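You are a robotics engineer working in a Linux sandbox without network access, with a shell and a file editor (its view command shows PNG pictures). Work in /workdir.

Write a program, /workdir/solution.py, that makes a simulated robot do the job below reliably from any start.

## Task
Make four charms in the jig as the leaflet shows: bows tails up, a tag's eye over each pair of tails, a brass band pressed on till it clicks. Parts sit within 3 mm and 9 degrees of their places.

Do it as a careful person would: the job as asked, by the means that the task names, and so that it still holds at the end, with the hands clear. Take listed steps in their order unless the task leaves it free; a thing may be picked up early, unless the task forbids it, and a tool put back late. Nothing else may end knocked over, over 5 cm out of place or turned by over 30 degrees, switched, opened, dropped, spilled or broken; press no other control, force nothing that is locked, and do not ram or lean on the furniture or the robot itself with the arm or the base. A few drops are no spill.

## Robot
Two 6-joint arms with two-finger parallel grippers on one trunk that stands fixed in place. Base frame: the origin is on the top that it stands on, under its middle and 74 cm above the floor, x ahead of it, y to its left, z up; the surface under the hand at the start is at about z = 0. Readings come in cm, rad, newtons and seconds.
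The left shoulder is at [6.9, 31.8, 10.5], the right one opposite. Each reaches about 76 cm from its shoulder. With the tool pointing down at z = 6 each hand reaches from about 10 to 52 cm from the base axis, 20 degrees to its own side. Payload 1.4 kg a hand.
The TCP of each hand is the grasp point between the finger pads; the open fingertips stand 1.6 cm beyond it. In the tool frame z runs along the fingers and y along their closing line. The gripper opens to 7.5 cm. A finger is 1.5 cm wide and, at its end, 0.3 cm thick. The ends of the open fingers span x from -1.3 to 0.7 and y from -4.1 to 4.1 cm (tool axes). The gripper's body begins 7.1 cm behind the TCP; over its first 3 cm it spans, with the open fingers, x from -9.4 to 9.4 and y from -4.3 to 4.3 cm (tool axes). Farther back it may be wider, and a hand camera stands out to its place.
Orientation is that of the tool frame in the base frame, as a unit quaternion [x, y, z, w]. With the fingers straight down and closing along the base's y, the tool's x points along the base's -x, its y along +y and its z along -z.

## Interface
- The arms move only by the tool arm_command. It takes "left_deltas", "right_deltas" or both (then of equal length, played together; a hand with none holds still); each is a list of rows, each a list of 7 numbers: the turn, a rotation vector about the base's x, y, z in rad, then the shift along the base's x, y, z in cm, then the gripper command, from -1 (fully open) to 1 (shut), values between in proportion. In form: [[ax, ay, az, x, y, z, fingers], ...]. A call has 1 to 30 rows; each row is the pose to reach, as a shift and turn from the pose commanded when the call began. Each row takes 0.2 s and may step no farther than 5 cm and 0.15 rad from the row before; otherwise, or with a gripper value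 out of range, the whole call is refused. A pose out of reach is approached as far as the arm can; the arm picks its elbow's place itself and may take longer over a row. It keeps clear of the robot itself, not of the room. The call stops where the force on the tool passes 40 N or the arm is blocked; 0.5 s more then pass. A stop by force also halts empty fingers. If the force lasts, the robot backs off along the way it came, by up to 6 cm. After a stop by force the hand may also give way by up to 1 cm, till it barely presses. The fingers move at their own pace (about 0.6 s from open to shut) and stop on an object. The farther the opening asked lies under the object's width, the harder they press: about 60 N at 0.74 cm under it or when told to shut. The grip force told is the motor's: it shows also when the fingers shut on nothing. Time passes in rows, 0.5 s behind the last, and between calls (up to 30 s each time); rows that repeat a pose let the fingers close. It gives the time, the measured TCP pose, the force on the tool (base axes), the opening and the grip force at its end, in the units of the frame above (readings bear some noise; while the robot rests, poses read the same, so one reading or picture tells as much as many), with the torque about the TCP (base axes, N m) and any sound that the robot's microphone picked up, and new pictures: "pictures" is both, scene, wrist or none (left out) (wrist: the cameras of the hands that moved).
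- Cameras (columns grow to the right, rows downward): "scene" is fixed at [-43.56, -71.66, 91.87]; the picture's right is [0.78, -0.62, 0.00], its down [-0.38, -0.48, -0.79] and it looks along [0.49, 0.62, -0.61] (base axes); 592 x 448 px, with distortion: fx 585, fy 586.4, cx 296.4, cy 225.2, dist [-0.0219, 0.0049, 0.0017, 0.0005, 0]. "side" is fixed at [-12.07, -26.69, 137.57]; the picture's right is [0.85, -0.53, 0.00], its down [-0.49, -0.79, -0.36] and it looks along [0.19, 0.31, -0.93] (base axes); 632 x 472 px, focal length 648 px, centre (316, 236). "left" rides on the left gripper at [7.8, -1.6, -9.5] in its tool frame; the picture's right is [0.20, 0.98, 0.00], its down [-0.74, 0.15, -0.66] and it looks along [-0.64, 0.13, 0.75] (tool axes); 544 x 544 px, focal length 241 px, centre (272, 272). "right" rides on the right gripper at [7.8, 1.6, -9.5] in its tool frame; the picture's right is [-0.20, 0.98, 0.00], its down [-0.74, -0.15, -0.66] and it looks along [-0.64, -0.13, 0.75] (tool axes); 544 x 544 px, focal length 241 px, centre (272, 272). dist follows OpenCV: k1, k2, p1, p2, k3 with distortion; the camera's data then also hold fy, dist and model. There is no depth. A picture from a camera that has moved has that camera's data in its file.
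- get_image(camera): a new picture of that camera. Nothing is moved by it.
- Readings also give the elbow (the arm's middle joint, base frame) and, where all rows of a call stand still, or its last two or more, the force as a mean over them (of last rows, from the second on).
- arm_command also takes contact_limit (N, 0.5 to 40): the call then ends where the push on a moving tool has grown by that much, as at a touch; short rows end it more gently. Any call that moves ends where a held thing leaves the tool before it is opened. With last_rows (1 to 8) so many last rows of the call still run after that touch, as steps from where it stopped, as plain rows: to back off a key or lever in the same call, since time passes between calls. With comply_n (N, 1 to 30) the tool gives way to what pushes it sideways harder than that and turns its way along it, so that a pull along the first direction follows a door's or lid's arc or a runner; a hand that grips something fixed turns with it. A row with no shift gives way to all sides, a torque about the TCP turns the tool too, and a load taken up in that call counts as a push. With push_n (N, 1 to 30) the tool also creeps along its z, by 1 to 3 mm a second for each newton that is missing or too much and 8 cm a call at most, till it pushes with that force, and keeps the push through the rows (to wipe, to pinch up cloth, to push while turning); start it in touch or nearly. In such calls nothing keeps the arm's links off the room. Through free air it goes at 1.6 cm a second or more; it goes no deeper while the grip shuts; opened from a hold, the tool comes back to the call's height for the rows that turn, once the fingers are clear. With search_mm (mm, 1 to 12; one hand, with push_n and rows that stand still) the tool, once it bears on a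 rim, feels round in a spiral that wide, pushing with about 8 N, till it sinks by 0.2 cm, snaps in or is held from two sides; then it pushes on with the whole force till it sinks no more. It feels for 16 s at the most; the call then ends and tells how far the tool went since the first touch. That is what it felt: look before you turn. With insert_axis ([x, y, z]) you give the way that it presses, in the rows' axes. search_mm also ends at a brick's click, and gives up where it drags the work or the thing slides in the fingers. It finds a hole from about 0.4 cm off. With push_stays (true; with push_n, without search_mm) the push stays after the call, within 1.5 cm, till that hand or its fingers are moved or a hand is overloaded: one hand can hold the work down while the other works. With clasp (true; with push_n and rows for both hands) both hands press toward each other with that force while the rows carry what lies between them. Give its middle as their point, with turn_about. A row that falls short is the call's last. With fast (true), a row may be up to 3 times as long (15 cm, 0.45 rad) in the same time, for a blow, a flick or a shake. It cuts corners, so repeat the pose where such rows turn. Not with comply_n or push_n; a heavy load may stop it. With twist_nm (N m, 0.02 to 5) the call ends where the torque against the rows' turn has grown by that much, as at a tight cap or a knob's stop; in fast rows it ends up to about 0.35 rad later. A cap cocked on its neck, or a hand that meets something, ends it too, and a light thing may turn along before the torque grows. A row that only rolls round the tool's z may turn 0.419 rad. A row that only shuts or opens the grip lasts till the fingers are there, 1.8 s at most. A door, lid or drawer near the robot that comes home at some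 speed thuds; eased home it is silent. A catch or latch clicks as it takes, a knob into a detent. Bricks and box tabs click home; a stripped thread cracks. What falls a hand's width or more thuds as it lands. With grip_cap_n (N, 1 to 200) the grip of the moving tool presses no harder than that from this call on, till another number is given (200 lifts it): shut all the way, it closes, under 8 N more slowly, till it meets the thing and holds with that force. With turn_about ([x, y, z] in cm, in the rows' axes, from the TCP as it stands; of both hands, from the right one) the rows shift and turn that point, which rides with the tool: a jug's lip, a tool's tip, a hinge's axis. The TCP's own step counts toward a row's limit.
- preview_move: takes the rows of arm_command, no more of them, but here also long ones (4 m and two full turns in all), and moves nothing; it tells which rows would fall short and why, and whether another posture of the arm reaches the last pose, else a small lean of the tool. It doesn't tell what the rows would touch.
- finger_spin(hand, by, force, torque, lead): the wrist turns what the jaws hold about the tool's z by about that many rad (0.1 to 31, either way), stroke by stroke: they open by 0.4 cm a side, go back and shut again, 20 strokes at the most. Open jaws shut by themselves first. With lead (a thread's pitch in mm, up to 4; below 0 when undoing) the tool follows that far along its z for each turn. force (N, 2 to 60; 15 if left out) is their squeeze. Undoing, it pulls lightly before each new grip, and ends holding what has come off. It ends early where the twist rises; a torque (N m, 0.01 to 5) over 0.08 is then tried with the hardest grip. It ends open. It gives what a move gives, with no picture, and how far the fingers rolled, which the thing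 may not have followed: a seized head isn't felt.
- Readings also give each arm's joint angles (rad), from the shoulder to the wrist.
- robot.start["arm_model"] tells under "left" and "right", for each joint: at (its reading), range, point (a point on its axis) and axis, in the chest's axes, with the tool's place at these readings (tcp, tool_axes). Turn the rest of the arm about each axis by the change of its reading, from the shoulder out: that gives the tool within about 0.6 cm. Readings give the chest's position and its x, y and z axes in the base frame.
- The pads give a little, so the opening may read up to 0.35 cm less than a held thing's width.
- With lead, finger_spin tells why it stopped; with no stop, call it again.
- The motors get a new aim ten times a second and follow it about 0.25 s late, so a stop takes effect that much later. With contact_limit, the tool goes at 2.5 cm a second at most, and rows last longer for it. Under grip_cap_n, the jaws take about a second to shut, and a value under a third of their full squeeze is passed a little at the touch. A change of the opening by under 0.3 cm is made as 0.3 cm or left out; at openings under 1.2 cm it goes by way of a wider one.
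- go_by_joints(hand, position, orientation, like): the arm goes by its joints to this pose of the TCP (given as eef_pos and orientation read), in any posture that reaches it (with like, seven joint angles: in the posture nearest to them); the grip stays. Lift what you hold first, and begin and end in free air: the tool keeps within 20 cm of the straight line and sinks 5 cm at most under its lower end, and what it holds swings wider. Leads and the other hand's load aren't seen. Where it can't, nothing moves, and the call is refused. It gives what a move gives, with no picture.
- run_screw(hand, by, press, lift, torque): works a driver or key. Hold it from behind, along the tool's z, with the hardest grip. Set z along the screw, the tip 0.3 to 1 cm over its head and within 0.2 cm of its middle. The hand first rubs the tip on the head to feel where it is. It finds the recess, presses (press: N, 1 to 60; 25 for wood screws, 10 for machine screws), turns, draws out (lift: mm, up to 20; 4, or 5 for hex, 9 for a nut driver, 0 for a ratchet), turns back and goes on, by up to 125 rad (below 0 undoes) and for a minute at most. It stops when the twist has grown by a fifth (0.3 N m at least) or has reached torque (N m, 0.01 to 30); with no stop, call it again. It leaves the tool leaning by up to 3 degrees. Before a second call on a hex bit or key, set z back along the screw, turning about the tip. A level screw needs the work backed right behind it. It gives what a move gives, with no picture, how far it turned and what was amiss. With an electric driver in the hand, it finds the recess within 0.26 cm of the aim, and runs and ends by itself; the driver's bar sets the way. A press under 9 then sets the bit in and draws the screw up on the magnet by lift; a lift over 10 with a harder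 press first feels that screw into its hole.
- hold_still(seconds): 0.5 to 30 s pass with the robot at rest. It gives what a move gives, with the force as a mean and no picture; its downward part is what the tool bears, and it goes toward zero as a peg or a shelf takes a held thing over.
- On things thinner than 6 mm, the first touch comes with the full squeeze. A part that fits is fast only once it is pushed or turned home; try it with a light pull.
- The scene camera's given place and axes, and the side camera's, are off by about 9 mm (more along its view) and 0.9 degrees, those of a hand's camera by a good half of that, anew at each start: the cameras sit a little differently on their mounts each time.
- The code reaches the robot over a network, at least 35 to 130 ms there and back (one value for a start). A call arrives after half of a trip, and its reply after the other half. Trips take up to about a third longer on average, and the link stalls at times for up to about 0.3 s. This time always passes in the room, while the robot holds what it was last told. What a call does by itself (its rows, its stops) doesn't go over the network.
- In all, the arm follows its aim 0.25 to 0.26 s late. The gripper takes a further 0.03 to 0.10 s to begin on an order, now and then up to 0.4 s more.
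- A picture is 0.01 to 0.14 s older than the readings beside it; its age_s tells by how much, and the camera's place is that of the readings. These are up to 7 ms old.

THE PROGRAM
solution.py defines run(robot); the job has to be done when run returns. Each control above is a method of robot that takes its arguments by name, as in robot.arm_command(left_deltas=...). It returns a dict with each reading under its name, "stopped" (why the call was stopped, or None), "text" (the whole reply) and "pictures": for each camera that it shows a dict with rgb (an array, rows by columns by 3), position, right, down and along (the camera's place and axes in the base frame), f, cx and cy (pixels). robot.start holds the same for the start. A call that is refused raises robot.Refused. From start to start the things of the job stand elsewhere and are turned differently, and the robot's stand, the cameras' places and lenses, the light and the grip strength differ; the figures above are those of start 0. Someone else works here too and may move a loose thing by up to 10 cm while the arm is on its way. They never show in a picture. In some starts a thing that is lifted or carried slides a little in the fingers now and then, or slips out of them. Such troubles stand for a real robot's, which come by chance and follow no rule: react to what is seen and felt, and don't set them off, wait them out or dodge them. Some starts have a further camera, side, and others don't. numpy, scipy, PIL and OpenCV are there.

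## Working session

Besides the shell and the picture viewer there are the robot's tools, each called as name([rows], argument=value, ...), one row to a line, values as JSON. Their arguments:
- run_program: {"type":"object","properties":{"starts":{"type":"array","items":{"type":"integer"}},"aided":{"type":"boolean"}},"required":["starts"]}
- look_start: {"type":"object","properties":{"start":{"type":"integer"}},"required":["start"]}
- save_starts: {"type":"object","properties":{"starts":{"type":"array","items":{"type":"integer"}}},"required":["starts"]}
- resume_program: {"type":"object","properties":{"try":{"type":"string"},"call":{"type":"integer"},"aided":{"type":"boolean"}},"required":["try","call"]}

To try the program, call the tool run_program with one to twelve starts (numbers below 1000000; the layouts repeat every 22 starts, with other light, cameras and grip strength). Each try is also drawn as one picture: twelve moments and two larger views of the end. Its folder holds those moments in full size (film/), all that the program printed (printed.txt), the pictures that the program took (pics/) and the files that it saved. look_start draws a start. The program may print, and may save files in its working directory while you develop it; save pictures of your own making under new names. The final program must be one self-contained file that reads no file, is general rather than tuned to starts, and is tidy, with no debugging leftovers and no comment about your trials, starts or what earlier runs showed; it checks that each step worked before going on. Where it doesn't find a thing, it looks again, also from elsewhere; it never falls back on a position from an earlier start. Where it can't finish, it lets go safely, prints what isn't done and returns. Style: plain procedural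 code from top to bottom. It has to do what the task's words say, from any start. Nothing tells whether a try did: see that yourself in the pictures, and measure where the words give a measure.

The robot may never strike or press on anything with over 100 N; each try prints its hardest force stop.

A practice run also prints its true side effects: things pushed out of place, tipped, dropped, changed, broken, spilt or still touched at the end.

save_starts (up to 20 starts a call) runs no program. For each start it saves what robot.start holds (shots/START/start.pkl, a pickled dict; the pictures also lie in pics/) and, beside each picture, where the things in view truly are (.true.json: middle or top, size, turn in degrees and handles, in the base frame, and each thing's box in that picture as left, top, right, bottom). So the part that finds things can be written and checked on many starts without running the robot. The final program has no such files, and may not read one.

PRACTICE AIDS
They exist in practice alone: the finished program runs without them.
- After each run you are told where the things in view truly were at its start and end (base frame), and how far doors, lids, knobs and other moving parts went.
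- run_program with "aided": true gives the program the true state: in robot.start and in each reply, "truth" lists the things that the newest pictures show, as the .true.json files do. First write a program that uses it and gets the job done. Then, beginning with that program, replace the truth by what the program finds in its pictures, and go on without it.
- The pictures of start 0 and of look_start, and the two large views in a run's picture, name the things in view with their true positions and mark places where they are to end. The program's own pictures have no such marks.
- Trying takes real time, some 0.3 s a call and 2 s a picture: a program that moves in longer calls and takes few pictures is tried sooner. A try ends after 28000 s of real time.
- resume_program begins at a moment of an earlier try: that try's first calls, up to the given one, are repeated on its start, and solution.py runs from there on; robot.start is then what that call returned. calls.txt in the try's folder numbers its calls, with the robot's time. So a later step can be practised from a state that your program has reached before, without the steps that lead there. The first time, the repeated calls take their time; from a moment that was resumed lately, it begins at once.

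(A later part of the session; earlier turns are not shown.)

```bash
cd /workdir && cat src/c_see.py src/d_plan.py
```

```text
# ---------------------------------------------------------------- pictures

def view_of(hand, picture):
    """A picture with the arm's readings and its maps of colour."""
    rgb = picture['rgb'].astype(np.float32)
    soft = cv2.GaussianBlur(rgb, (0, 0), 0.8)
    total = soft.sum(2) + 15
    return dict(hand=hand, rgb=rgb, q=arms[hand]['q'], gap=arms[hand]['gap'], f=picture['f'],
                centre=np.array([picture['cx'], picture['cy']]) - 0.5, light=total / 3,
                red=(soft[..., 0] - soft[..., 1]) / total, yellow=(soft[..., 1] - soft[..., 2]) / total)


def colour_mask(view, colour):
    red, yellow = view['red'], view['yellow']
    if colour == 'green':
        return (red < -0.2) & (yellow > 0.04)
    if colour == 'grey':
        return (abs(red) < 0.1) & (abs(yellow) < 0.05) & (view['light'] > 45)
    if colour == 'wood':
        return (red > 0.02) & (red + 2 * yellow > 0.17)
    if colour == 'brass':
        return (red > -0.05) & (yellow > 0.18)
    return red > 0.3


def pixels(view, points):
    return points[..., :2] / np.maximum(points[..., 2:], 0.5) * view['f'] + view['centre']


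def tool_pose(hand, q=None):
    """Where the tool truly is, as far as the filter knows."""
    arm = arms[hand]
    return forward(hand, (arm['q'] if q is None else q) + arm['bias'] + arm['play'])


def pose_of(name):
    thing = things[name]
    return tool_pose(thing['hand']) @ thing['pose'] if thing['hand'] else thing['pose']


def camera_pose(view):
    return tool_pose(view['hand'], view['q']) @ arms[view['hand']]['mount']


def corners_of(boxes):
    return np.array([[b[i, 0], b[j, 1], b[k, 2]] for b in boxes for i in (0, 1) for j in (0, 1) for k in (0, 1)])


def gripper_mask(view):
    """True where the hand's own fingers and body fill the picture."""
    if 'mask' not in view:
        finger = np.array([[0.7, -0.05, 1.62], [0.7, 0.36, 1.62], [-0.75, -0.05, 1.55], [0.7, 2.6, -5.2],
                           [0.7, -0.05, -6.5], [-4.1, -0.05, -2.4], [-7, 0, -7], [-7, 3, -7], [0.7, 2.6, -6.5]])
        hulls = [(finger + [0, view['gap'] / 2, 0]) * [1, side, 1] for side in (-1, 1)]
        hulls.append(corners_of(np.array([box(-9, 1, -6, 6, -14, -6)])))
        mask = np.zeros(view['light'].shape, np.uint8)
        for hull in hulls:
            uv = pixels(view, apply(inv(arms[view['hand']]['mount']), hull))
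            cv2.fillConvexPoly(mask, cv2.convexHull(np.rint(uv).astype(np.int32)), 1)
        view['mask'] = cv2.dilate(mask, np.ones((3, 3))) > 0
    return view['mask']


def in_sight(view, uv):
    at = np.rint(uv).astype(int)
    inside = ((at >= 4) & (at < np.array(view['light'].shape[::-1]) - 4)).all(-1)
    at = at * inside[..., None]
    return inside & ~gripper_mask(view)[at[..., 1], at[..., 0]]


def behind(points, eye, boxes):
    """True for the points that one of the boxes hides from the eye."""
    ray = (eye - points)[:, None] + 1e-9
    a = (boxes[:, 0] + 0.03 - points[:, None]) / ray
    b = (boxes[:, 1] - 0.03 - points[:, None]) / ray
    enter, leave = np.minimum(a, b).max(2), np.maximum(a, b).min(2)
    return ((enter < leave) & (enter > 0) & (enter < 1)).any(1)


def outline(view, edges, X):
    """Of edges at pose X before the camera: the points on view, their outward normals in the picture, their colours."""
    point, along, out, colour = (edges[:, k:k + 3].copy() for k in (0, 3, 6, 9))
    when, radius, angle = edges[:, 12:].T
    ray = inv(X)[:3, 3] - point
    ray /= norm(ray, axis=1)[:, None]
    r = radius > 0
    across = np.cross(along[r], ray[r])
    across /= norm(across, axis=1)[:, None] + 1e-9
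    out[r] = np.cos(angle[r, None]) * across + np.sin(angle[r, None]) * np.cross(ray[r], across)
    along[r] = np.cross(ray[r], out[r])
    point += radius[:, None] * out
    uv = pixels(view, apply(X, point))
    normal = (pixels(view, apply(X, point + 1e-3 * along)) - uv)[:, ::-1] * [1, -1]
    normal *= np.sign(((pixels(view, apply(X, point + 1e-3 * out)) - uv) * normal).sum(1))[:, None]
    normal /= norm(normal, axis=1)[:, None] + 1e-12
    shown = (when * (ray * out).sum(1) >= 0) & (apply(X, point)[:, 2] > 2)
    return point[shown], normal[shown], colour[shown]


def nearest_steps(view, uv, normal, colour, reach):
    """Along each normal, the offset and the strength of the best step in colour."""
    s = np.arange(-reach - 2.5, reach + 2.6, 0.5)
    profile = 0
    for k in (-1, 0, 1):
        at = (uv[:, None] + normal[:, None] * s[:, None] + k * (normal[:, ::-1] * [1, -1])[:, None]).astype(np.float32)
        profile = profile + cv2.remap(view['rgb'], at[..., 0], at[..., 1], cv2.INTER_LINEAR, None, cv2.BORDER_REPLICATE) / 3
    taps = (-0.06, -0.25, -0.5, -0.48, 0, 0.48, 0.5, 0.25, 0.06)
    slope = sum(tap * profile[:, k:len(s) - 8 + k] for k, tap in enumerate(taps))
    s = s[4:-4]
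    step = np.where(colour.any(1)[:, None], np.einsum('nsc,nc->ns', slope, colour), norm(slope, axis=2))
    peak = (step[:, 1:-1] >= step[:, :-2]) & (step[:, 1:-1] > step[:, 2:])
    k = np.argmax(peak * step[:, 1:-1] * np.exp(-0.5 * (s[1:-1] / reach) ** 2), 1) + 1
    n = np.arange(len(uv))
    a, b, c = step[n, k - 1], step[n, k], step[n, k + 1]
    return s[k] + np.clip(0.25 * (a - c) / np.minimum(a - 2 * b + c, -1e-6), -0.5, 0.5), b * peak[n, k - 1]


def fit_edges(sights, X0, prior, start, reaches):
    """Moves a shape from pose X0 (before the camera) until its edges meet those in the pictures.

    sights lists (view, edges, test for points that can be seen). Gives the move, its
    covariance, the number of points on view and the share of them that met an edge.
    """
    move, stiffness = np.array(start, float), inv(prior)
    for reach in reaches:
        X = X0 @ to_pose(move)
        found, count = [], 0
        for view, edges, visible in sights:
            point, normal, colour = outline(view, edges, X)
            keep = visible(point, X)
            if keep.sum() < 6:
                return move, prior, 0, 0.0
            point, normal, colour = point[keep], normal[keep], colour[keep]
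            uv = pixels(view, apply(X, point))
            offset, strength = nearest_steps(view, uv, normal, colour, reach)
            found.append(np.c_[point, normal, uv + normal * offset[:, None]][strength > 6])
            count += len(point)
        point, normal, target = np.split(np.vstack(found), [3, 5], axis=1)
        noise = max(0.25, reach / 10) ** 2 * (1 + len(point) / 20)
        for width in np.array([1, 0.5, 0.25, 0.2, 0.2]) * max(reach, 2.5):
            X = X0 @ to_pose(move)
            seen = apply(X, point)
            miss = ((target - pixels(view, seen)) * normal).sum(1)
            pull = np.c_[normal, -(normal * seen[:, :2]).sum(1) / seen[:, 2]] * view['f'] / seen[:, 2:]
            J = np.c_[np.cross(point, pull @ X[:3, :3]), pull @ X0[:3, :3]]
            weighted = J.T / (1 + (miss / width) ** 2) / noise
            covariance = inv(weighted @ J + stiffness)
            move = move + covariance @ (weighted @ miss - stiffness @ move)
    return move, covariance, count, (abs(miss) < 1).sum() / count


def calibrate_mount(hand, views):
    """Finds the camera's true place on the hand from the outlines of the fingers."""
    X0 = inv(arms[hand]['mount'])
    axis = np.arange(-1.5, 1.51, 0.1)
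    shifts = np.stack(np.meshgrid(axis, axis, axis), -1).reshape(-1, 3)
    image = np.mean([cv2.GaussianBlur(np.sqrt(view['rgb']), (0, 0), 1.5) for view in views], 0)
    du, dv = cv2.Sobel(image, -1, 1, 0), cv2.Sobel(image, -1, 0, 1)
    score = 0
    for point, normal, _ in zip(*outline(views[0], finger_edges(hand, views[0]['gap']), X0)):
        u, v = np.clip(np.rint(pixels(views[0], apply(X0, point + shifts))), 0, len(image) - 1).astype(int).T
        score = score + np.minimum(norm(du[v, u] * normal[0] + dv[v, u] * normal[1], axis=1), 3)
    sights = [(view, finger_edges(hand, view['gap']), lambda point, X: np.ones(len(point), bool)) for view in views]
    prior = np.diag([0.02] * 3 + [1.0] * 3) ** 2
    move, _, _, share = fit_edges(sights, X0, prior, np.r_[0, 0, 0, shifts[score.argmax()]], (6, 3, 2))
    arms[hand]['mount'] = inv(X0 @ to_pose(move))
    return share


# ---------------------------------------------------------------- the filter
# Its state has six numbers for each thing (a small move of it) and two sets of six for
# each arm: the joints' lasting bias, and their play, which fades as the arm moves on.

BIAS = np.array([0.01, 0.03, 0.03, 0.04, 0.04, 0.04])
PLAY = np.array([0.003, 0.004, 0.005, 0.006, 0.004, 0.004])
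ON_TABLE = (0.001, 0.001, 0.2, 4.0, 4.0, 0.01)
FIT_ERROR = (0.002, 0.002, 0.002, 0.01, 0.01, 0.01)


def slot(key):
    if key not in world['slots']:
        world['slots'].append(key)
        world['cov'] = np.pad(world['cov'], (0, 6))
    k = 6 * world['slots'].index(key)
    return slice(k, k + 6)


def set_spread(key, spread):
    s = slot(key)
    world['cov'][s, :] = world['cov'][:, s] = 0
    world['cov'][s, s] = np.diag(np.square(spread))


def set_thing(name, pose, spread, hand=None):
    things[name] = dict(things.get(name, {}), kind=name.split()[0], pose=pose, hand=hand)
    set_spread(name, spread)


def fade_play(hand, q):
    arm, s = arms[hand], slot((hand, 'play'))
    keep = 0.97 * np.exp(-norm(q - arm['q_seen']) / 0.4) if (q != arm['q_seen']).any() else 1.0
    world['cov'][s, :] *= keep
    world['cov'][:, s] *= keep
    world['cov'][s, s] += np.diag(PLAY ** 2 * (1 - keep ** 2))
    arm.update(play=arm['play'] * keep, q_seen=q)


def align(view, name, reaches=(8, 4, 2), least=0.55, start=None, search=()):
    """Matches a thing in a picture and, if it fits, lets the filter learn from it.

    The match begins at the expected pose, or at start. While it is poor, it is begun
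    anew on rings round that pose, whose radii search lists.
    """
    hand, thing = view['hand'], things[name]
    fade_play(hand, view['q'])
    camera = camera_pose(view)
    pose = pose_of(name)
    H = np.zeros((6, len(world['cov'])))
    H[:, slot(name)] = np.eye(6)
    if not thing['hand']:
        tool = tool_pose(hand, view['q'])
        J = [to_vector(inv(pose) @ tool @ inv(tool_pose(hand, view['q'] + 1e-5 * e)) @ pose) / 1e-5 for e in np.eye(6)]
        H[:, slot((hand, 'bias'))] = H[:, slot((hand, 'play'))] = np.transpose(J)
    prior = H @ world['cov'] @ H.T + np.diag(np.square(FIT_ERROR))
    blockers = [(inv(pose_of(other)) @ pose, SHAPES[things[other]['kind']][0]) for other in things
                if norm(pose_of(other)[:3, 3] - pose[:3, 3]) < 20 and (other != name or name in FIXTURES)]

    def visible(point, X):
        keep = in_sight(view, pixels(view, apply(X, point)))
        for T, boxes in blockers:
            keep &= ~behind(apply(T, point), apply(T, inv(X)[:3, 3]), boxes)
        return keep

    def fit(aside):
        first = (np.zeros(6) if start is None else to_vector(inv(pose) @ start)) + np.r_[0, 0, 0, aside, 0]
        return fit_edges([(view, SHAPES[thing['kind']][1], visible)], inv(camera) @ pose, prior, first, reaches)

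    enough = 0.15 * len(SHAPES[thing['kind']][1])
    move, covariance, count, share = fit((0, 0))
    for radius in search:
        if count >= enough and share < 0.8:
            best = max((fit(radius * np.array([np.cos(a), np.sin(a)])) for a in np.arange(8) * 45 * DEG),
                       key=lambda result: result[3] * (result[2] >= enough))
            if best[3] > share + 0.15:
                move, covariance, count, share = best
    surprise = move @ inv(prior) @ move
    trace('align', name, count, round(share, 2), round(surprise, 1), move, np.sqrt(np.diag(covariance)))
    if count < enough or share < least or (surprise > 60 and (share < 0.8 or count < 60)):
        return False
    gain = world['cov'] @ H.T @ inv(prior)
    change = gain @ move
    world['cov'] -= gain @ (prior - covariance) @ gain.T
    for key in world['slots']:
        if key in things:
            things[key]['pose'] = things[key]['pose'] @ to_pose(change[slot(key)])
        elif key[0] in HANDS:
            arms[key[0]][key[1]] = arms[key[0]][key[1]] + change[slot(key)]
    return True


# ---------------------------------------------------------------- the table from above

def grid_of(xs, ys):
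    return np.stack(np.meshgrid(xs, ys, indexing='ij'), -1)


CELL = 0.5
GRID = grid_of(np.arange(-10, 80, CELL), np.arange(-95, 95, CELL))


def top_map(views, colour, height, grid=GRID):
    """Per cell of the grid: 1 where the views show that colour, -1 where another, 0 where unseen."""
    votes, weights = 0, 0
    points = np.dstack([grid, np.full(grid.shape[:2], height)])
    for view in views:
        camera = camera_pose(view)
        seen = apply(inv(camera), points)
        uv = pixels(view, seen).astype(np.float32)
        steepness = (camera[2, 3] - height) / norm(seen, axis=2)
        weight = in_sight(view, uv) * (seen[..., 2] > 2) * (steepness > 0.3) * steepness ** 2
        mask = colour_mask(view, colour).astype(np.float32)
        votes = votes + weight * (2 * cv2.remap(mask, uv[..., 0], uv[..., 1], cv2.INTER_LINEAR) - 1)
        weights = weights + weight
    return (votes / (weights + 0.01)).astype(np.float32)


def plan_view(x, y, border=1.5):
    return [(-x - border, x + border, -y - border, y + border, -1), (-x, x, -y, y, 1)]


# Per kind: its colour, the height at which that is looked for, and the patches that do (1) and don't (-1)
# have it. The bow is one that lies flat, with its tails along x.
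LOOKS = {'jig': ('grey', 1.0, plan_view(4.25, 15)),
         'holder': ('wood', 1.2, plan_view(5.4, 7.4)),
         'rest': ('wood', 0.7, plan_view(6.6, 8.8)),
         'leaflet': ('grey', 0.0, [(-2.5, 5, -26, 26, -1), (0, 12, -21, 21, 1)]),
         'tag': ('red', 0.2, plan_view(2.6, 0.9, 0.9)),
         'bow': ('red', 0.4, [(-1, 4.8, -3.1, 3.1, -1), (-0.2, 2, -2.5, 2.5, 0), (0.2, 1.6, -2.1, 2.1, 1),
                              (0, 1.8, -0.5, 0.5, 0), (1.8, 4, -0.2, 0.2, 1)])}


def best_match(image, grid, kind):
    """The score (up to 1) and the pose of the place in a map that looks most like that kind of thing."""
    patches = LOOKS[kind][2]
    cell = grid[1, 0, 0] - grid[0, 0, 0]
    half = int(np.hypot(*np.abs(patches[0])[[1, 3]]) / cell) + 1
    offsets = grid_of(*[np.arange(-half, half + 1) * cell] * 2)
    best = (-1, EYE)
    for yaw in np.arange(-90, 270 if kind == 'bow' else 90, 4) * DEG:
        x, y = (offsets @ turn('z', yaw)[:2, :2]).transpose(2, 0, 1)
        kernel = np.zeros(x.shape, np.float32)
        for x0, x1, y0, y1, sign in patches:
            kernel[(x >= x0) & (x <= x1) & (y >= y0) & (y <= y1)] = sign
        kernel /= 2 * np.where(kernel > 0, (kernel > 0).sum(), (kernel < 0).sum())
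        score = cv2.filter2D(image, -1, kernel, borderType=cv2.BORDER_CONSTANT)
        at = np.unravel_index(score.argmax(), score.shape)
        if score[at] > best[0]:
            best = (score[at], shift(*grid[at]) @ turn('z', yaw))
    return best


def begin(robot):
    world.clear(), arms.clear(), things.clear()
    world.update(robot=robot, slots=[], cov=np.zeros((0, 0)), count=0, green=np.zeros(GRID.shape[:2], bool))
    arms.update({hand: dict(grip=-1.0, bias=np.zeros(6), play=np.zeros(6)) for hand in HANDS})
    take_readings(robot.start)
    for hand, arm in arms.items():
        picture = robot.start['pictures'][hand]
        camera = shift(*picture['position'])
        camera[:3, :3] = Rotation.from_matrix(np.transpose([picture[k] for k in ('right', 'down', 'along')])).as_matrix()
        arm.update(aim=arm['read'], mount=inv(arm['read']) @ camera, q_seen=arm['q'])
        set_spread((hand, 'bias'), BIAS)
        set_spread((hand, 'play'), PLAY)


# ---------------------------------------------------------------- keeping clear

# Balls (x, y, z, radius) that fill a finger, y counted from its pad, and the rest of the hand.
FINGER_BALLS = np.array([(x, r, z, r) for z, r, xs in (
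    (1.4, 0.16, (-0.5, -0.15, 0.15, 0.45)), (1.0, 0.2, (-0.8, -0.4, 0, 0.42)), (0.5, 0.24, (-1.2, -0.65, -0.1, 0.4)),
    (-0.2, 0.32, (-1.7, -1, -0.3, 0.35)), (-1.3, 0.45, (-2.5, -1.2, 0.2)), (-3, 0.9, (-3.6, -1.8, 0)),
    (-5.2, 1.4, (-5.2, -2.8, -0.5))) for x in xs])
BODY_BALLS = np.array([(x, y, -9.3, 2.8) for x in (-7, -4.4, -1.5) for y in (-2.6, 2.6)]
                      + [(-4.4, 0, -13, 4.2), (-4.4, 0, -16.6, 4.2)])
STAND = np.array([box(-6, 5.5, -5.5, 5.5, 0, 10), box(-30, 3, -3, 3, 0, 70)], float)
BASE_PLATE = np.array([box(-4.5, 4.5, -10.5, 10.5, 0, 0.3)], float)


def balls(hand, q, gap):
    """Balls (x, y, z, radius) that fill the hand, and those that fill the arm."""
    shoulder, elbow, end, tool = links(hand, q)
    fingers = [(FINGER_BALLS + [0, gap / 2, 0, 0]) * [1, side, 1, 1] for side in (-1, 1)]
    camera = [(7.8, -1.6 * SIDE[hand], -10.3, 2.7), (3.5, -SIDE[hand], -12, 1.6)]
    on_hand = np.vstack([*fingers, BODY_BALLS, camera])
    on_hand[:, :3] = apply(tool, on_hand[:, :3])
    on_arm = [(*base_of(hand)[:2], 4.5, 4.3)] + [(*apply(shoulder, (0, 0, z)), 4.2) for z in (0, 6, 12, 18)]
    on_arm += [(*elbow[:3, 3], 5.5)] + [(*apply(elbow @ turn('y', BEND), (-6, 0, z)), 4) for z in (2, 9, 16)]
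    on_arm += [(*end[:3, 3], 4.5), (*apply(end @ turn('y', q[3] + BEND), (-7, 0, DROP)), 4.2)]
    return on_hand, np.array(on_arm)


def gap_to_boxes(spheres, pose, boxes):
    centres = apply(inv(pose), spheres[:, :3])[:, None]
    outside = np.maximum(boxes[:, 0] - centres, centres - boxes[:, 1])
    distance = norm(np.maximum(outside, 0), axis=2) + np.minimum(outside.max(2), 0)
    return distance.min(1) - spheres[:, 3]


def gap_between(a, b):
    return (norm(a[:, None, :3] - b[:, :3], axis=2) - a[:, 3:] - b[:, 3]).min()


def other(hand):
    return HANDS[hand == 'left']


def held_by(hand):
    return next((name for name in things if things[name]['hand'] == hand), None)


def clearance(hand, q, gap, ignore=(), other_q=None):
    """The least room, in cm, round the arm at these joint angles; below 0 if it can't be there."""
    spare = min((q - LIMITS[:, 0]).min(), (LIMITS[:, 1] - q).min(), q[2] - BEND - 0.25) - 0.05
    if spare < 0:
        return spare - 1
    on_hand, on_arm = balls(hand, q, gap)
    moving = np.vstack([on_hand, on_arm[3:]])
    other_arm = np.vstack(balls(other(hand), arms[other(hand)]['q'] if other_q is None else other_q, 7.5))
    room = [(moving[:, 2] - moving[:, 3]).min(), gap_to_boxes(moving, EYE, STAND).min() - 0.5,
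            gap_between(on_hand, on_arm[:5]) - 0.5, gap_between(moving, other_arm) - 4,
            world['left edge'] + 0.5 - (moving[:, 1] + moving[:, 3]).max()]
    room += [gap_to_boxes(on_hand, shift(*base_of(h)[:2]), BASE_PLATE).min() for h in HANDS]
    for name, thing in things.items():
        if name == 'leaflet':
            room.append(gap_to_boxes(moving, thing['pose'], SHAPES[name][0]).min() - 0.7)
        elif not thing['hand'] and name not in ignore and norm(thing['pose'][:3, 3] - on_hand[0, :3]) < 30:
            room.append(gap_to_boxes(on_hand, thing['pose'], SHAPES[thing['kind']][0]).min())
    return min(room)


def route(hand, goal):
    """Joint angles to pass through on the way to goal, or None."""
    arm = arms[hand]
    start = joints(hand, tool_pose(hand))
    gap = max(min(arm['gap'], 2.0), (1 - arm['grip']) * 3.76)
    if clearance(hand, goal, gap) < 0:
        return None
    need = min(1.0, clearance(hand, start, gap) - 0.3, clearance(hand, goal, gap) - 0.3)
    lowest = min(forward(hand, start)[2, 3], forward(hand, goal)[2, 3], 10) - 0.7

    def free(a, b):
        return all(forward(hand, q)[2, 3] > lowest and clearance(hand, q, gap) > need
                   for q in np.linspace(a, b, int(abs(a - b).max() / 0.07) + 3)[1:])

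    vias = [polar(hand, swing * DEG, radius, height, lean * DEG) for swing in range(-100, 101, 20)
            for radius, height, lean in ((18, 15, 0), (24, 16, 10), (32, 16, 20))]
    vias.sort(key=lambda q: norm(q - start) + norm(q - goal))
    drawn_in = [[polar(hand, q[0], radius, 15) for q in (start, goal)] for radius in (24, 18)]
    for stops in [[]] + [[q] for q in vias[:12]] + drawn_in:
        if all(free(a, b) for a, b in zip([start, *stops], [*stops, goal])):
            return [*stops, goal]
    return None


def travel(hand, goal, **options):
    """Takes the tool through free air to a pose; False if there is no way."""
    stops = route(hand, joints(hand, goal))
    trace('travel', hand, goal[:3, 3], stops and len(stops))
    if stops:
        pace = 0.8 if held_by(hand) else 1.0
        play({hand: joint_path(hand, [q - arms[hand]['bias'] for q in stops], pace)}, **options)
    return bool(stops)


def parking(hand):
    """The joint angles of the arm drawn in and turned as far from the other one as the room allows."""
    far_off = polar(other(hand), -SIDE[hand] * np.pi / 2, 20, 16)
    choices = [polar(hand, swing * DEG * SIDE[hand], 20, 16) for swing in (70, 55, 40, 25, 10, 0)]
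    return next((q for q in choices if clearance(hand, q, 7.5, (), far_off) > 1.5), choices[-1])


def park(hand):
    q = parking(hand)
    require(norm(q - arms[hand]['q']) < 0.2 or travel(hand, forward(hand, q)), 'the idle arm has no way back')


# ---------------------------------------------------------------- grasps
# A hold is the tool's pose in a part's frame. A way to move a part is its cost, the hold
# by which it is taken and the hold by which it is put down; these differ if it has to be stood up.

WIDTH = {'bow': 0.4, 'tag': 1.8, 'band': 1.2}
TIP_HEIGHT = {'bow': 2.15, 'tag': -0.3, 'band': 0.25}   # of the fingertips over the part's underside
PAD_HEIGHT = {'bow': 2.9, 'tag': 0.15, 'band': 0.6}     # of the middle of the hold
LAID = shift(z=0.4) @ turn('y', 90 * DEG)               # a bow on its side, in its footprint's frame


def seat_in_jig(kind, station):
    x, z = {'bow': (POCKET_X, PLATE), 'tag': (POCKET_X - EYE_X, SEAT), 'band': (POCKET_X, SEAT + 0.3)}[kind]
    return shift(x, STATIONS[station], z)


def seat_of(kind, station):
    return pose_of('jig') @ seat_in_jig(kind, station)


def parts_at(station):
    return [name for name in things if things[name].get('station') == station]


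def hold(kind, yaw, lean, depth):
    """The hold, in degrees, with the middle of the fingertips that far past the middle of the hold."""
    return shift(z=PAD_HEIGHT[kind]) @ downward(yaw * DEG, lean * DEG) @ shift(z=depth - TIP)


def upright_hold(kind, yaw, lean, tip_height):
    drop = PAD_HEIGHT[kind] - tip_height - 0.6 * abs(np.sin(lean * DEG))
    return hold(kind, yaw, lean, drop / np.cos(lean * DEG))


def upright_ways(kind, on_rest=False):
    tip_height = TIP_HEIGHT[kind] if on_rest else max(TIP_HEIGHT[kind], 0.02)
    holds = [(3 * abs(lean) * DEG + 0.3 * (kind == 'bow' and yaw % 180 > 0), upright_hold(kind, yaw, lean, tip_height))
             for yaw in range(0, 360, 180 if kind == 'tag' else 15) for lean in range(-40, 41, 10)]
    return [(cost, G, G) for cost, G in holds]


def ways_for(name):
    thing = things[name]
    if not thing.get('lying'):
        return upright_ways(thing['kind'], 'home' in thing)
    if thing['kind'] == 'bow':
        return [(0.1 * (slant - lean), hold('bow', yaw, side * slant, 0), hold('bow', yaw, side * lean, 0))
                for yaw, side in ((0, 1), (180, -1)) for slant in (53, 57) for lean in (50, 45, 42)]
    ways = [(0, upright_hold('band', yaw, lean, 0.15), upright_hold('band', yaw, -lean, 0.15))
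            for yaw in range(0, 360, 15) for lean in (-32, 32)]
    return [way for way in ways if abs((thing['pose'] @ way[1])[:3, 1] @ thing.get('tried', np.zeros(3))) < 0.55]


def spins_of(kind, pose):
    """The poses in which a part looks the same as in this one."""
    return [pose @ turn('z', yaw * DEG) for yaw in range(0, 360, {'bow': 180, 'tag': 360, 'band': 15}[kind])]


def above(T):
    """The pose from which the tool goes down to T."""
    rise = max(4.0, 10.5 - T[2, 3])
    return shift(*(-0.6 * rise * T[:2, 2]), rise) @ T


def strain(hand, T, gap, ignore, other_q=None):
    """How awkward it is to work at a pose; infinite if the arm can't."""
    q = joints(hand, T)
    room = clearance(hand, q, gap, ignore, other_q)
    if room < 0.03 or clearance(hand, joints(hand, above(T)), gap, ignore, other_q) < 0.3:
        return np.inf
    spare = np.r_[q - LIMITS[:, 0], LIMITS[:, 1] - q]
    return 0.1 / (room + 0.03) + np.maximum(0.35 - spare, 0).sum() * 4 + max(1.1 - q[2], 0) * 3 + 0.1 * abs(q[5])


def plan_transfer(name, source, ways, targets, station=None):
    """The easiest way to take a part from source (None: it is held) to one of the targets, or None."""
    width, best, least, known = WIDTH[things[name]['kind']], None, np.inf, {}
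    ignore = [name] + ([] if station is None else parts_at(station))
    idle = {hand: parking(other(hand)) for hand in (HANDS if source is not None else [things[name]['hand']])}
    for cost, take, put in sorted(ways, key=lambda way: way[0]):
        for hand in idle if cost < least else ():
            taking = cost if source is None else cost + strain(hand, source @ take, width + 1.0, [name], idle[hand])
            for target in targets if taking < least else ():
                T = target @ put
                key = (hand, *T[:3].round(2).flat)
                if key not in known:
                    known[key] = strain(hand, T, width + 0.8, ignore, idle[hand]) + 0.4 * (1 + T[0, 0])
                if taking + known[key] < least:
                    least = taking + known[key]
                    best = dict(cost=least, name=name, hand=hand, take=take, put=put, target=target, station=station)
    return best


def free_spots(near):
    """Places on the bare table with room all round, the nearest first."""
    bare = cv2.erode(world['green'].astype(np.uint8), np.ones((13, 13))) > 0
    spots = np.array([(x, y, 0, 3.6) for x, y in GRID[::5, ::5][bare[::5, ::5]] if 5 < x < 45])
    for name, thing in things.items():
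        if not thing['hand']:
            spots = spots[gap_to_boxes(spots, thing['pose'], SHAPES[thing['kind']][0]) > 0]
    return sorted(spots[:, :2], key=lambda spot: norm(spot - near))


def plan_relay(name, source, ways, station):
    """The easiest way to stand a part on the table at a place from which it can go to its seat, or None."""
    kind = things[name]['kind']
    seat = seat_of(kind, station)
    best, least = None, np.inf
    for count, spot in enumerate(free_spots((pose_of(name)[:2, 3] + seat[:2, 3]) / 2)[:80]):
        if least < 2 + 0.2 * count:
            break
        for yaw in (0,) if kind == 'band' else (0, 35, -35, 70, -70):
            place = shift(*spot) @ turn('z', yaw * DEG)
            first = plan_transfer(name, source, ways, spins_of(kind, place @ shift(z=0.35 * (kind == 'tag'))))
            second = first and first['cost'] < least and plan_transfer(
                name, place, upright_ways(kind), spins_of(kind, seat), station)
            if second and first['cost'] + second['cost'] < least:
                best, least = first, first['cost'] + second['cost']
    return best
```

```bash
cd /workdir && cat src/e_find.py
```

```text
# ---------------------------------------------------------------- finding things
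# A part with a home rests at a known pose on a fixture. A part's doubt grows when it
# was poorly seen or has given trouble.

NEAR, FAR, INWARD = (20, 16, 0), (25, 20, 16 * DEG), (23, 16, -22 * DEG)    # radius, height, lean
ROUNDS = (((45,), (NEAR, FAR)), ((-55, -10, 30, 70), (NEAR, FAR)), ((-85, -35, 15, 60, 100), (INWARD, NEAR)))
STORES = {'holder': ('bow', SLOTS, 0.8), 'rest': ('tag', BERTHS, 1.8)}


def floor_at(point, reach=0.0):
    """The height of the table, or of a fixture, at or near this point."""
    top = 0.0
    for name in set(FIXTURES) & set(things):
        boxes = SHAPES[name][0]
        xy = apply(inv(pose_of(name)), point)[:2]
        near = norm(np.maximum(np.maximum(boxes[:, 0, :2] - xy, xy - boxes[:, 1, :2]), 0), axis=1) <= reach
        top = max([top, *boxes[near, 1, 2]])
    return top


def rest_part(name, pose, leeway=0.3):
    """Notes that a part rests on something level, about that many cm from this pose."""
    spread = abs(pose[:3, :3].T) @ np.array([[0.003, leeway], [0.003, leeway], [leeway / 5, 0.01]])
    set_thing(name, pose, spread.T.ravel())


def add_part(kind, pose, **facts):
    world['count'] += 1
    name = f"{kind} {world['count']}"
    rest_part(name, pose)
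    things[name].update({'doubt': 0.0, **facts})
    return name


def follow_home(name):
    fixture, place = things[name]['home']
    rest_part(name, pose_of(fixture) @ place, 0.3 if things[name]['kind'] == 'tag' else 0.1)


def loose_parts(kind):
    return [name for name in things if things[name]['kind'] == kind and 'station' not in things[name]]


def on_ray(view, uv, height):
    camera = camera_pose(view)
    ray = camera[:3, :3] @ [*((uv - view['centre']) / view['f']), 1]
    return camera[:3, 3] + ray * (height - camera[2, 3]) / min(ray[2], -1e-3)


def hides(name, point, eye, margin):
    """Whether a thing, grown by the margin, holds the point or lies between it and the eye."""
    pose, boxes = pose_of(name), SHAPES[things[name]['kind']][0]
    return (gap_to_boxes(np.array([[*point, margin]]), pose, boxes)[0] < 0
            or behind(apply(inv(pose), [point]), apply(inv(pose), eye), boxes + [[-margin], [margin]])[0])


def blobs(view, colour, height, smallest, largest):
    """The spots on the table or a fixture, with their distances, over which a picture shows a patch of that colour."""
    mask = (colour_mask(view, colour) & ~gripper_mask(view)).astype(np.uint8)
    stats = cv2.connectedComponentsWithStats(cv2.morphologyEx(mask, cv2.MORPH_CLOSE, np.ones((5, 5))))[2]
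    camera = camera_pose(view)
    found = []
    for left, top, columns, rows, area in stats[1:]:
        for level in (0, PLATE, 1.6):
            point = on_ray(view, np.array([left + (columns - 1) / 2, top + (rows - 1) / 2]), level + height)
            if floor_at(point, 0.4) < level + 0.15:
                break
        size = np.sqrt(area) * apply(inv(camera), point)[2] / view['f']
        distance = norm(point - camera[:3, 3])
        if (smallest < size < largest and distance < 60 and -8 < point[0] < 62
                and world['right edge'] < point[1] < world['left edge'] and not hides('leaflet', point, camera[:3, 3], 0.3)
                and not any(hides(name, point, camera[:3, 3], 0.6) for name, thing in things.items()
                            if 'home' in thing and thing['doubt'] < 5 and (thing['kind'] == 'band') == (colour == 'brass'))):
            found.append((np.r_[point[:2], level], distance))
    return found


def sightings(view, kind):
    """The poses and distances of the parts of a kind that a picture shows away from their homes."""
    if kind == 'band':
        return [(shift(*point), distance) for point, distance in blobs(view, 'brass', 0.85, 0.55, 1.7)]
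    found = []
    for point, distance in blobs(view, 'red', 0.3, 1.0, 4.0):
        grid = point[:2] + grid_of(*[np.arange(-7, 7, 0.125)] * 2)
        image = top_map([view], 'red', point[2] + LOOKS[kind][1], grid)
        score, pose = best_match(image, grid, kind)
        trace('stray', kind, point, score)
        if score > 0.7 and score > best_match(image, grid, 'bow' if kind == 'tag' else 'tag')[0]:
            pose = shift(z=point[2]) @ pose
            found.append((pose @ LAID if kind == 'bow' else eye_first(view, pose), distance))
    return found


def sample(view, image, pose, points):
    uv = pixels(view, apply(inv(camera_pose(view)) @ pose, points)).astype(np.float32)
    return cv2.remap(image, uv[None, :, 0], uv[None, :, 1], cv2.INTER_LINEAR)[0]


def circle(radius, z):
    return np.array([(radius * np.cos(a), radius * np.sin(a), z) for a in np.arange(12) * 30 * DEG])


def eye_first(view, pose):
    """A tag's pose, turned round if the picture shows its eye at the other end."""
    eye = np.vstack([circle(0.12, 0.2), circle(0.25, 0.2)]) + [EYE_X, 0, 0]
    return min((pose, pose @ turn('z', np.pi)), key=lambda P: sample(view, view['rgb'][..., 0], P, eye).min())


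def looks_upright(view, name):
    """Whether a band shows its dark bore in the middle of its top."""
    bore, top = (sample(view, view['rgb'][..., 0], pose_of(name), ring) for ring in (circle(0.1, 0.9), circle(0.45, 0.97)))
    trace('bore', name, bore.mean() / np.median(top))
    return bore.mean() < 0.75 * np.median(top)


def find_parts(views, kind):
    """Notes the parts of a kind that the pictures show and that are not known yet."""
    groups = []
    for pose, distance in sorted([found for view in views for found in sightings(view, kind)], key=lambda found: found[1]):
        for group in groups:
            if norm((group[0] - pose)[:2, 3]) < (0.8 if kind == 'band' else 2) + distance / 40:
                group.append(pose)
                break
        else:
            groups.append([pose])
    trace('parts', kind, [(g[0][:3, 3].round(1), len(g)) for g in groups])
    for group in groups:
        if all(norm((group[0] - pose_of(name))[:2, 3]) > 1.6 for name in loose_parts(kind)):
            add_part(kind, group[0], doubt=3 / len(group) ** 2, lying=kind == 'bow')


def match_fixture(views, name):
    colour, height, _ = LOOKS[name]
    image = top_map(views, colour, height)
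    for known in set(FIXTURES) & set(things) - {name}:
        x, y, _ = apply(inv(pose_of(known)), np.dstack([GRID, image])).transpose(2, 0, 1)
        image[(abs(x) < SHAPES[known][0][0, 1, 0] + 1) & (abs(y) < SHAPES[known][0][0, 1, 1] + 1)] = -1
    return best_match(image, GRID, name)


def find_jig(views):
    """Finds the jig in single pictures, since the arms' errors are not known yet."""
    seen = False
    for score, pose, view in sorted([(*match_fixture([view], 'jig'), view) for view in views], key=lambda match: -match[0]):
        if not seen:
            set_thing('jig', pose, ON_TABLE)
        seen |= score > 0.4 and align(view, 'jig', (16, 8, 4, 2), 0.7, match_fixture([view], 'jig')[1])
    if not seen:
        things.pop('jig', None)


def find_fixture(views, name):
    """Finds a thing that stands loose on the table, or finds it again if it was moved."""
    before = things.get(name)
    if before and sum(align(view, name, (10, 5, 2), 0.7) for view in views):
        return
    score, pose = match_fixture(views, name)
    trace('fixture', name, score, pose[:2, 3])
    if score < 0.62:
        return
    if before and name in STORES and pose[:3, 0] @ before['pose'][:3, 0] < 0:
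        pose = pose @ turn('z', np.pi)
    set_thing(name, pose, (0.001, 0.001, 0.06, 1, 1, 0.01))
    if not sum(align(view, name, (10, 5, 2), 0.7) for view in views):
        del things[name]
        things.update({name: before} if before else {})
    elif name in STORES and not before:
        kind, places, z = STORES[name]
        for x, y in places:
            add_part(kind, pose_of(name) @ shift(x, y, z), home=(name, shift(x, y, z)))


def take_stock(views, kind='band'):
    """Brings what is known of the table and of the things on it up to date."""
    if 'jig' not in things:
        find_jig(views)
    for name in ('leaflet', 'holder', 'rest') if 'jig' in things else ():
        find_fixture(views, name)
    world['green'] |= top_map(views, 'green', 0.0) > 0.3
    across = GRID[0, world['green'][(GRID[:, 0, 0] > 0) & (GRID[:, 0, 0] < 65)].sum(0) * CELL > 4, 1]
    world['left edge'], world['right edge'] = across.max(initial=40), across.min(initial=-40)
    for name in things:
        if 'home' in things[name]:
            follow_home(name)
    for wanted in {'band', kind} if 'leaflet' in things else ():
        find_parts(views, wanted)


def look_round(swings, rings):
    """Takes pictures with each arm turned by these angles toward its own side."""
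    views = []
    for hand in HANDS[::-1]:
        park(other(hand))
        arms[hand]['grip'] = -1.0
        for q in [polar(hand, swing * DEG * SIDE[hand], *ring) for swing in swings for ring in rings]:
            if clearance(hand, q, 7.5) > 1.5 and travel(hand, forward(hand, q), pictures='wrist'):
                views.append(view_of(hand, world['reply']['pictures'][hand]))
    return views


def first_look():
    """Draws both arms in and looks ahead and inward, where the arms have room at any stand."""
    play({hand: joint_path(hand, [polar(hand, arms[hand]['q'][0], *NEAR)]) for hand in HANDS})
    views = []
    for left, right in (((0, FAR), (0, FAR)), ((0, NEAR), (35, FAR)), ((0, NEAR), (65, NEAR)), ((-35, FAR), (0, NEAR)),
                        ((-65, NEAR), (0, NEAR))):
        goals = {hand: polar(hand, swing * DEG, *ring) for hand, (swing, ring) in zip(HANDS, (left, right))}
        moves = {hand: joint_path(hand, [q]) for hand, q in goals.items() if norm(q - arms[hand]['q']) > 0.1}
        reply = play(moves, pictures='wrist')
        views += [view_of(hand, reply['pictures'][hand]) for hand in moves]
    return views


def survey():
    """Looks round, more widely each time, until everything is found."""
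    views = first_look()
    for hand in HANDS:
        share = calibrate_mount(hand, [view for view in views if view['hand'] == hand])
        trace('mount', hand, share)
    take_stock(views)
    for swings, rings in ROUNDS:
        for name in loose_parts('band'):
            del things[name]
        views += look_round(swings, rings)
        take_stock(views)
        missing = {*FIXTURES, 'leaflet'} - set(things)
        if not missing and len(loose_parts('band')) >= len(STATIONS):
            break
    require(not missing, f"the {' and the '.join(sorted(missing))} could not be found")
```

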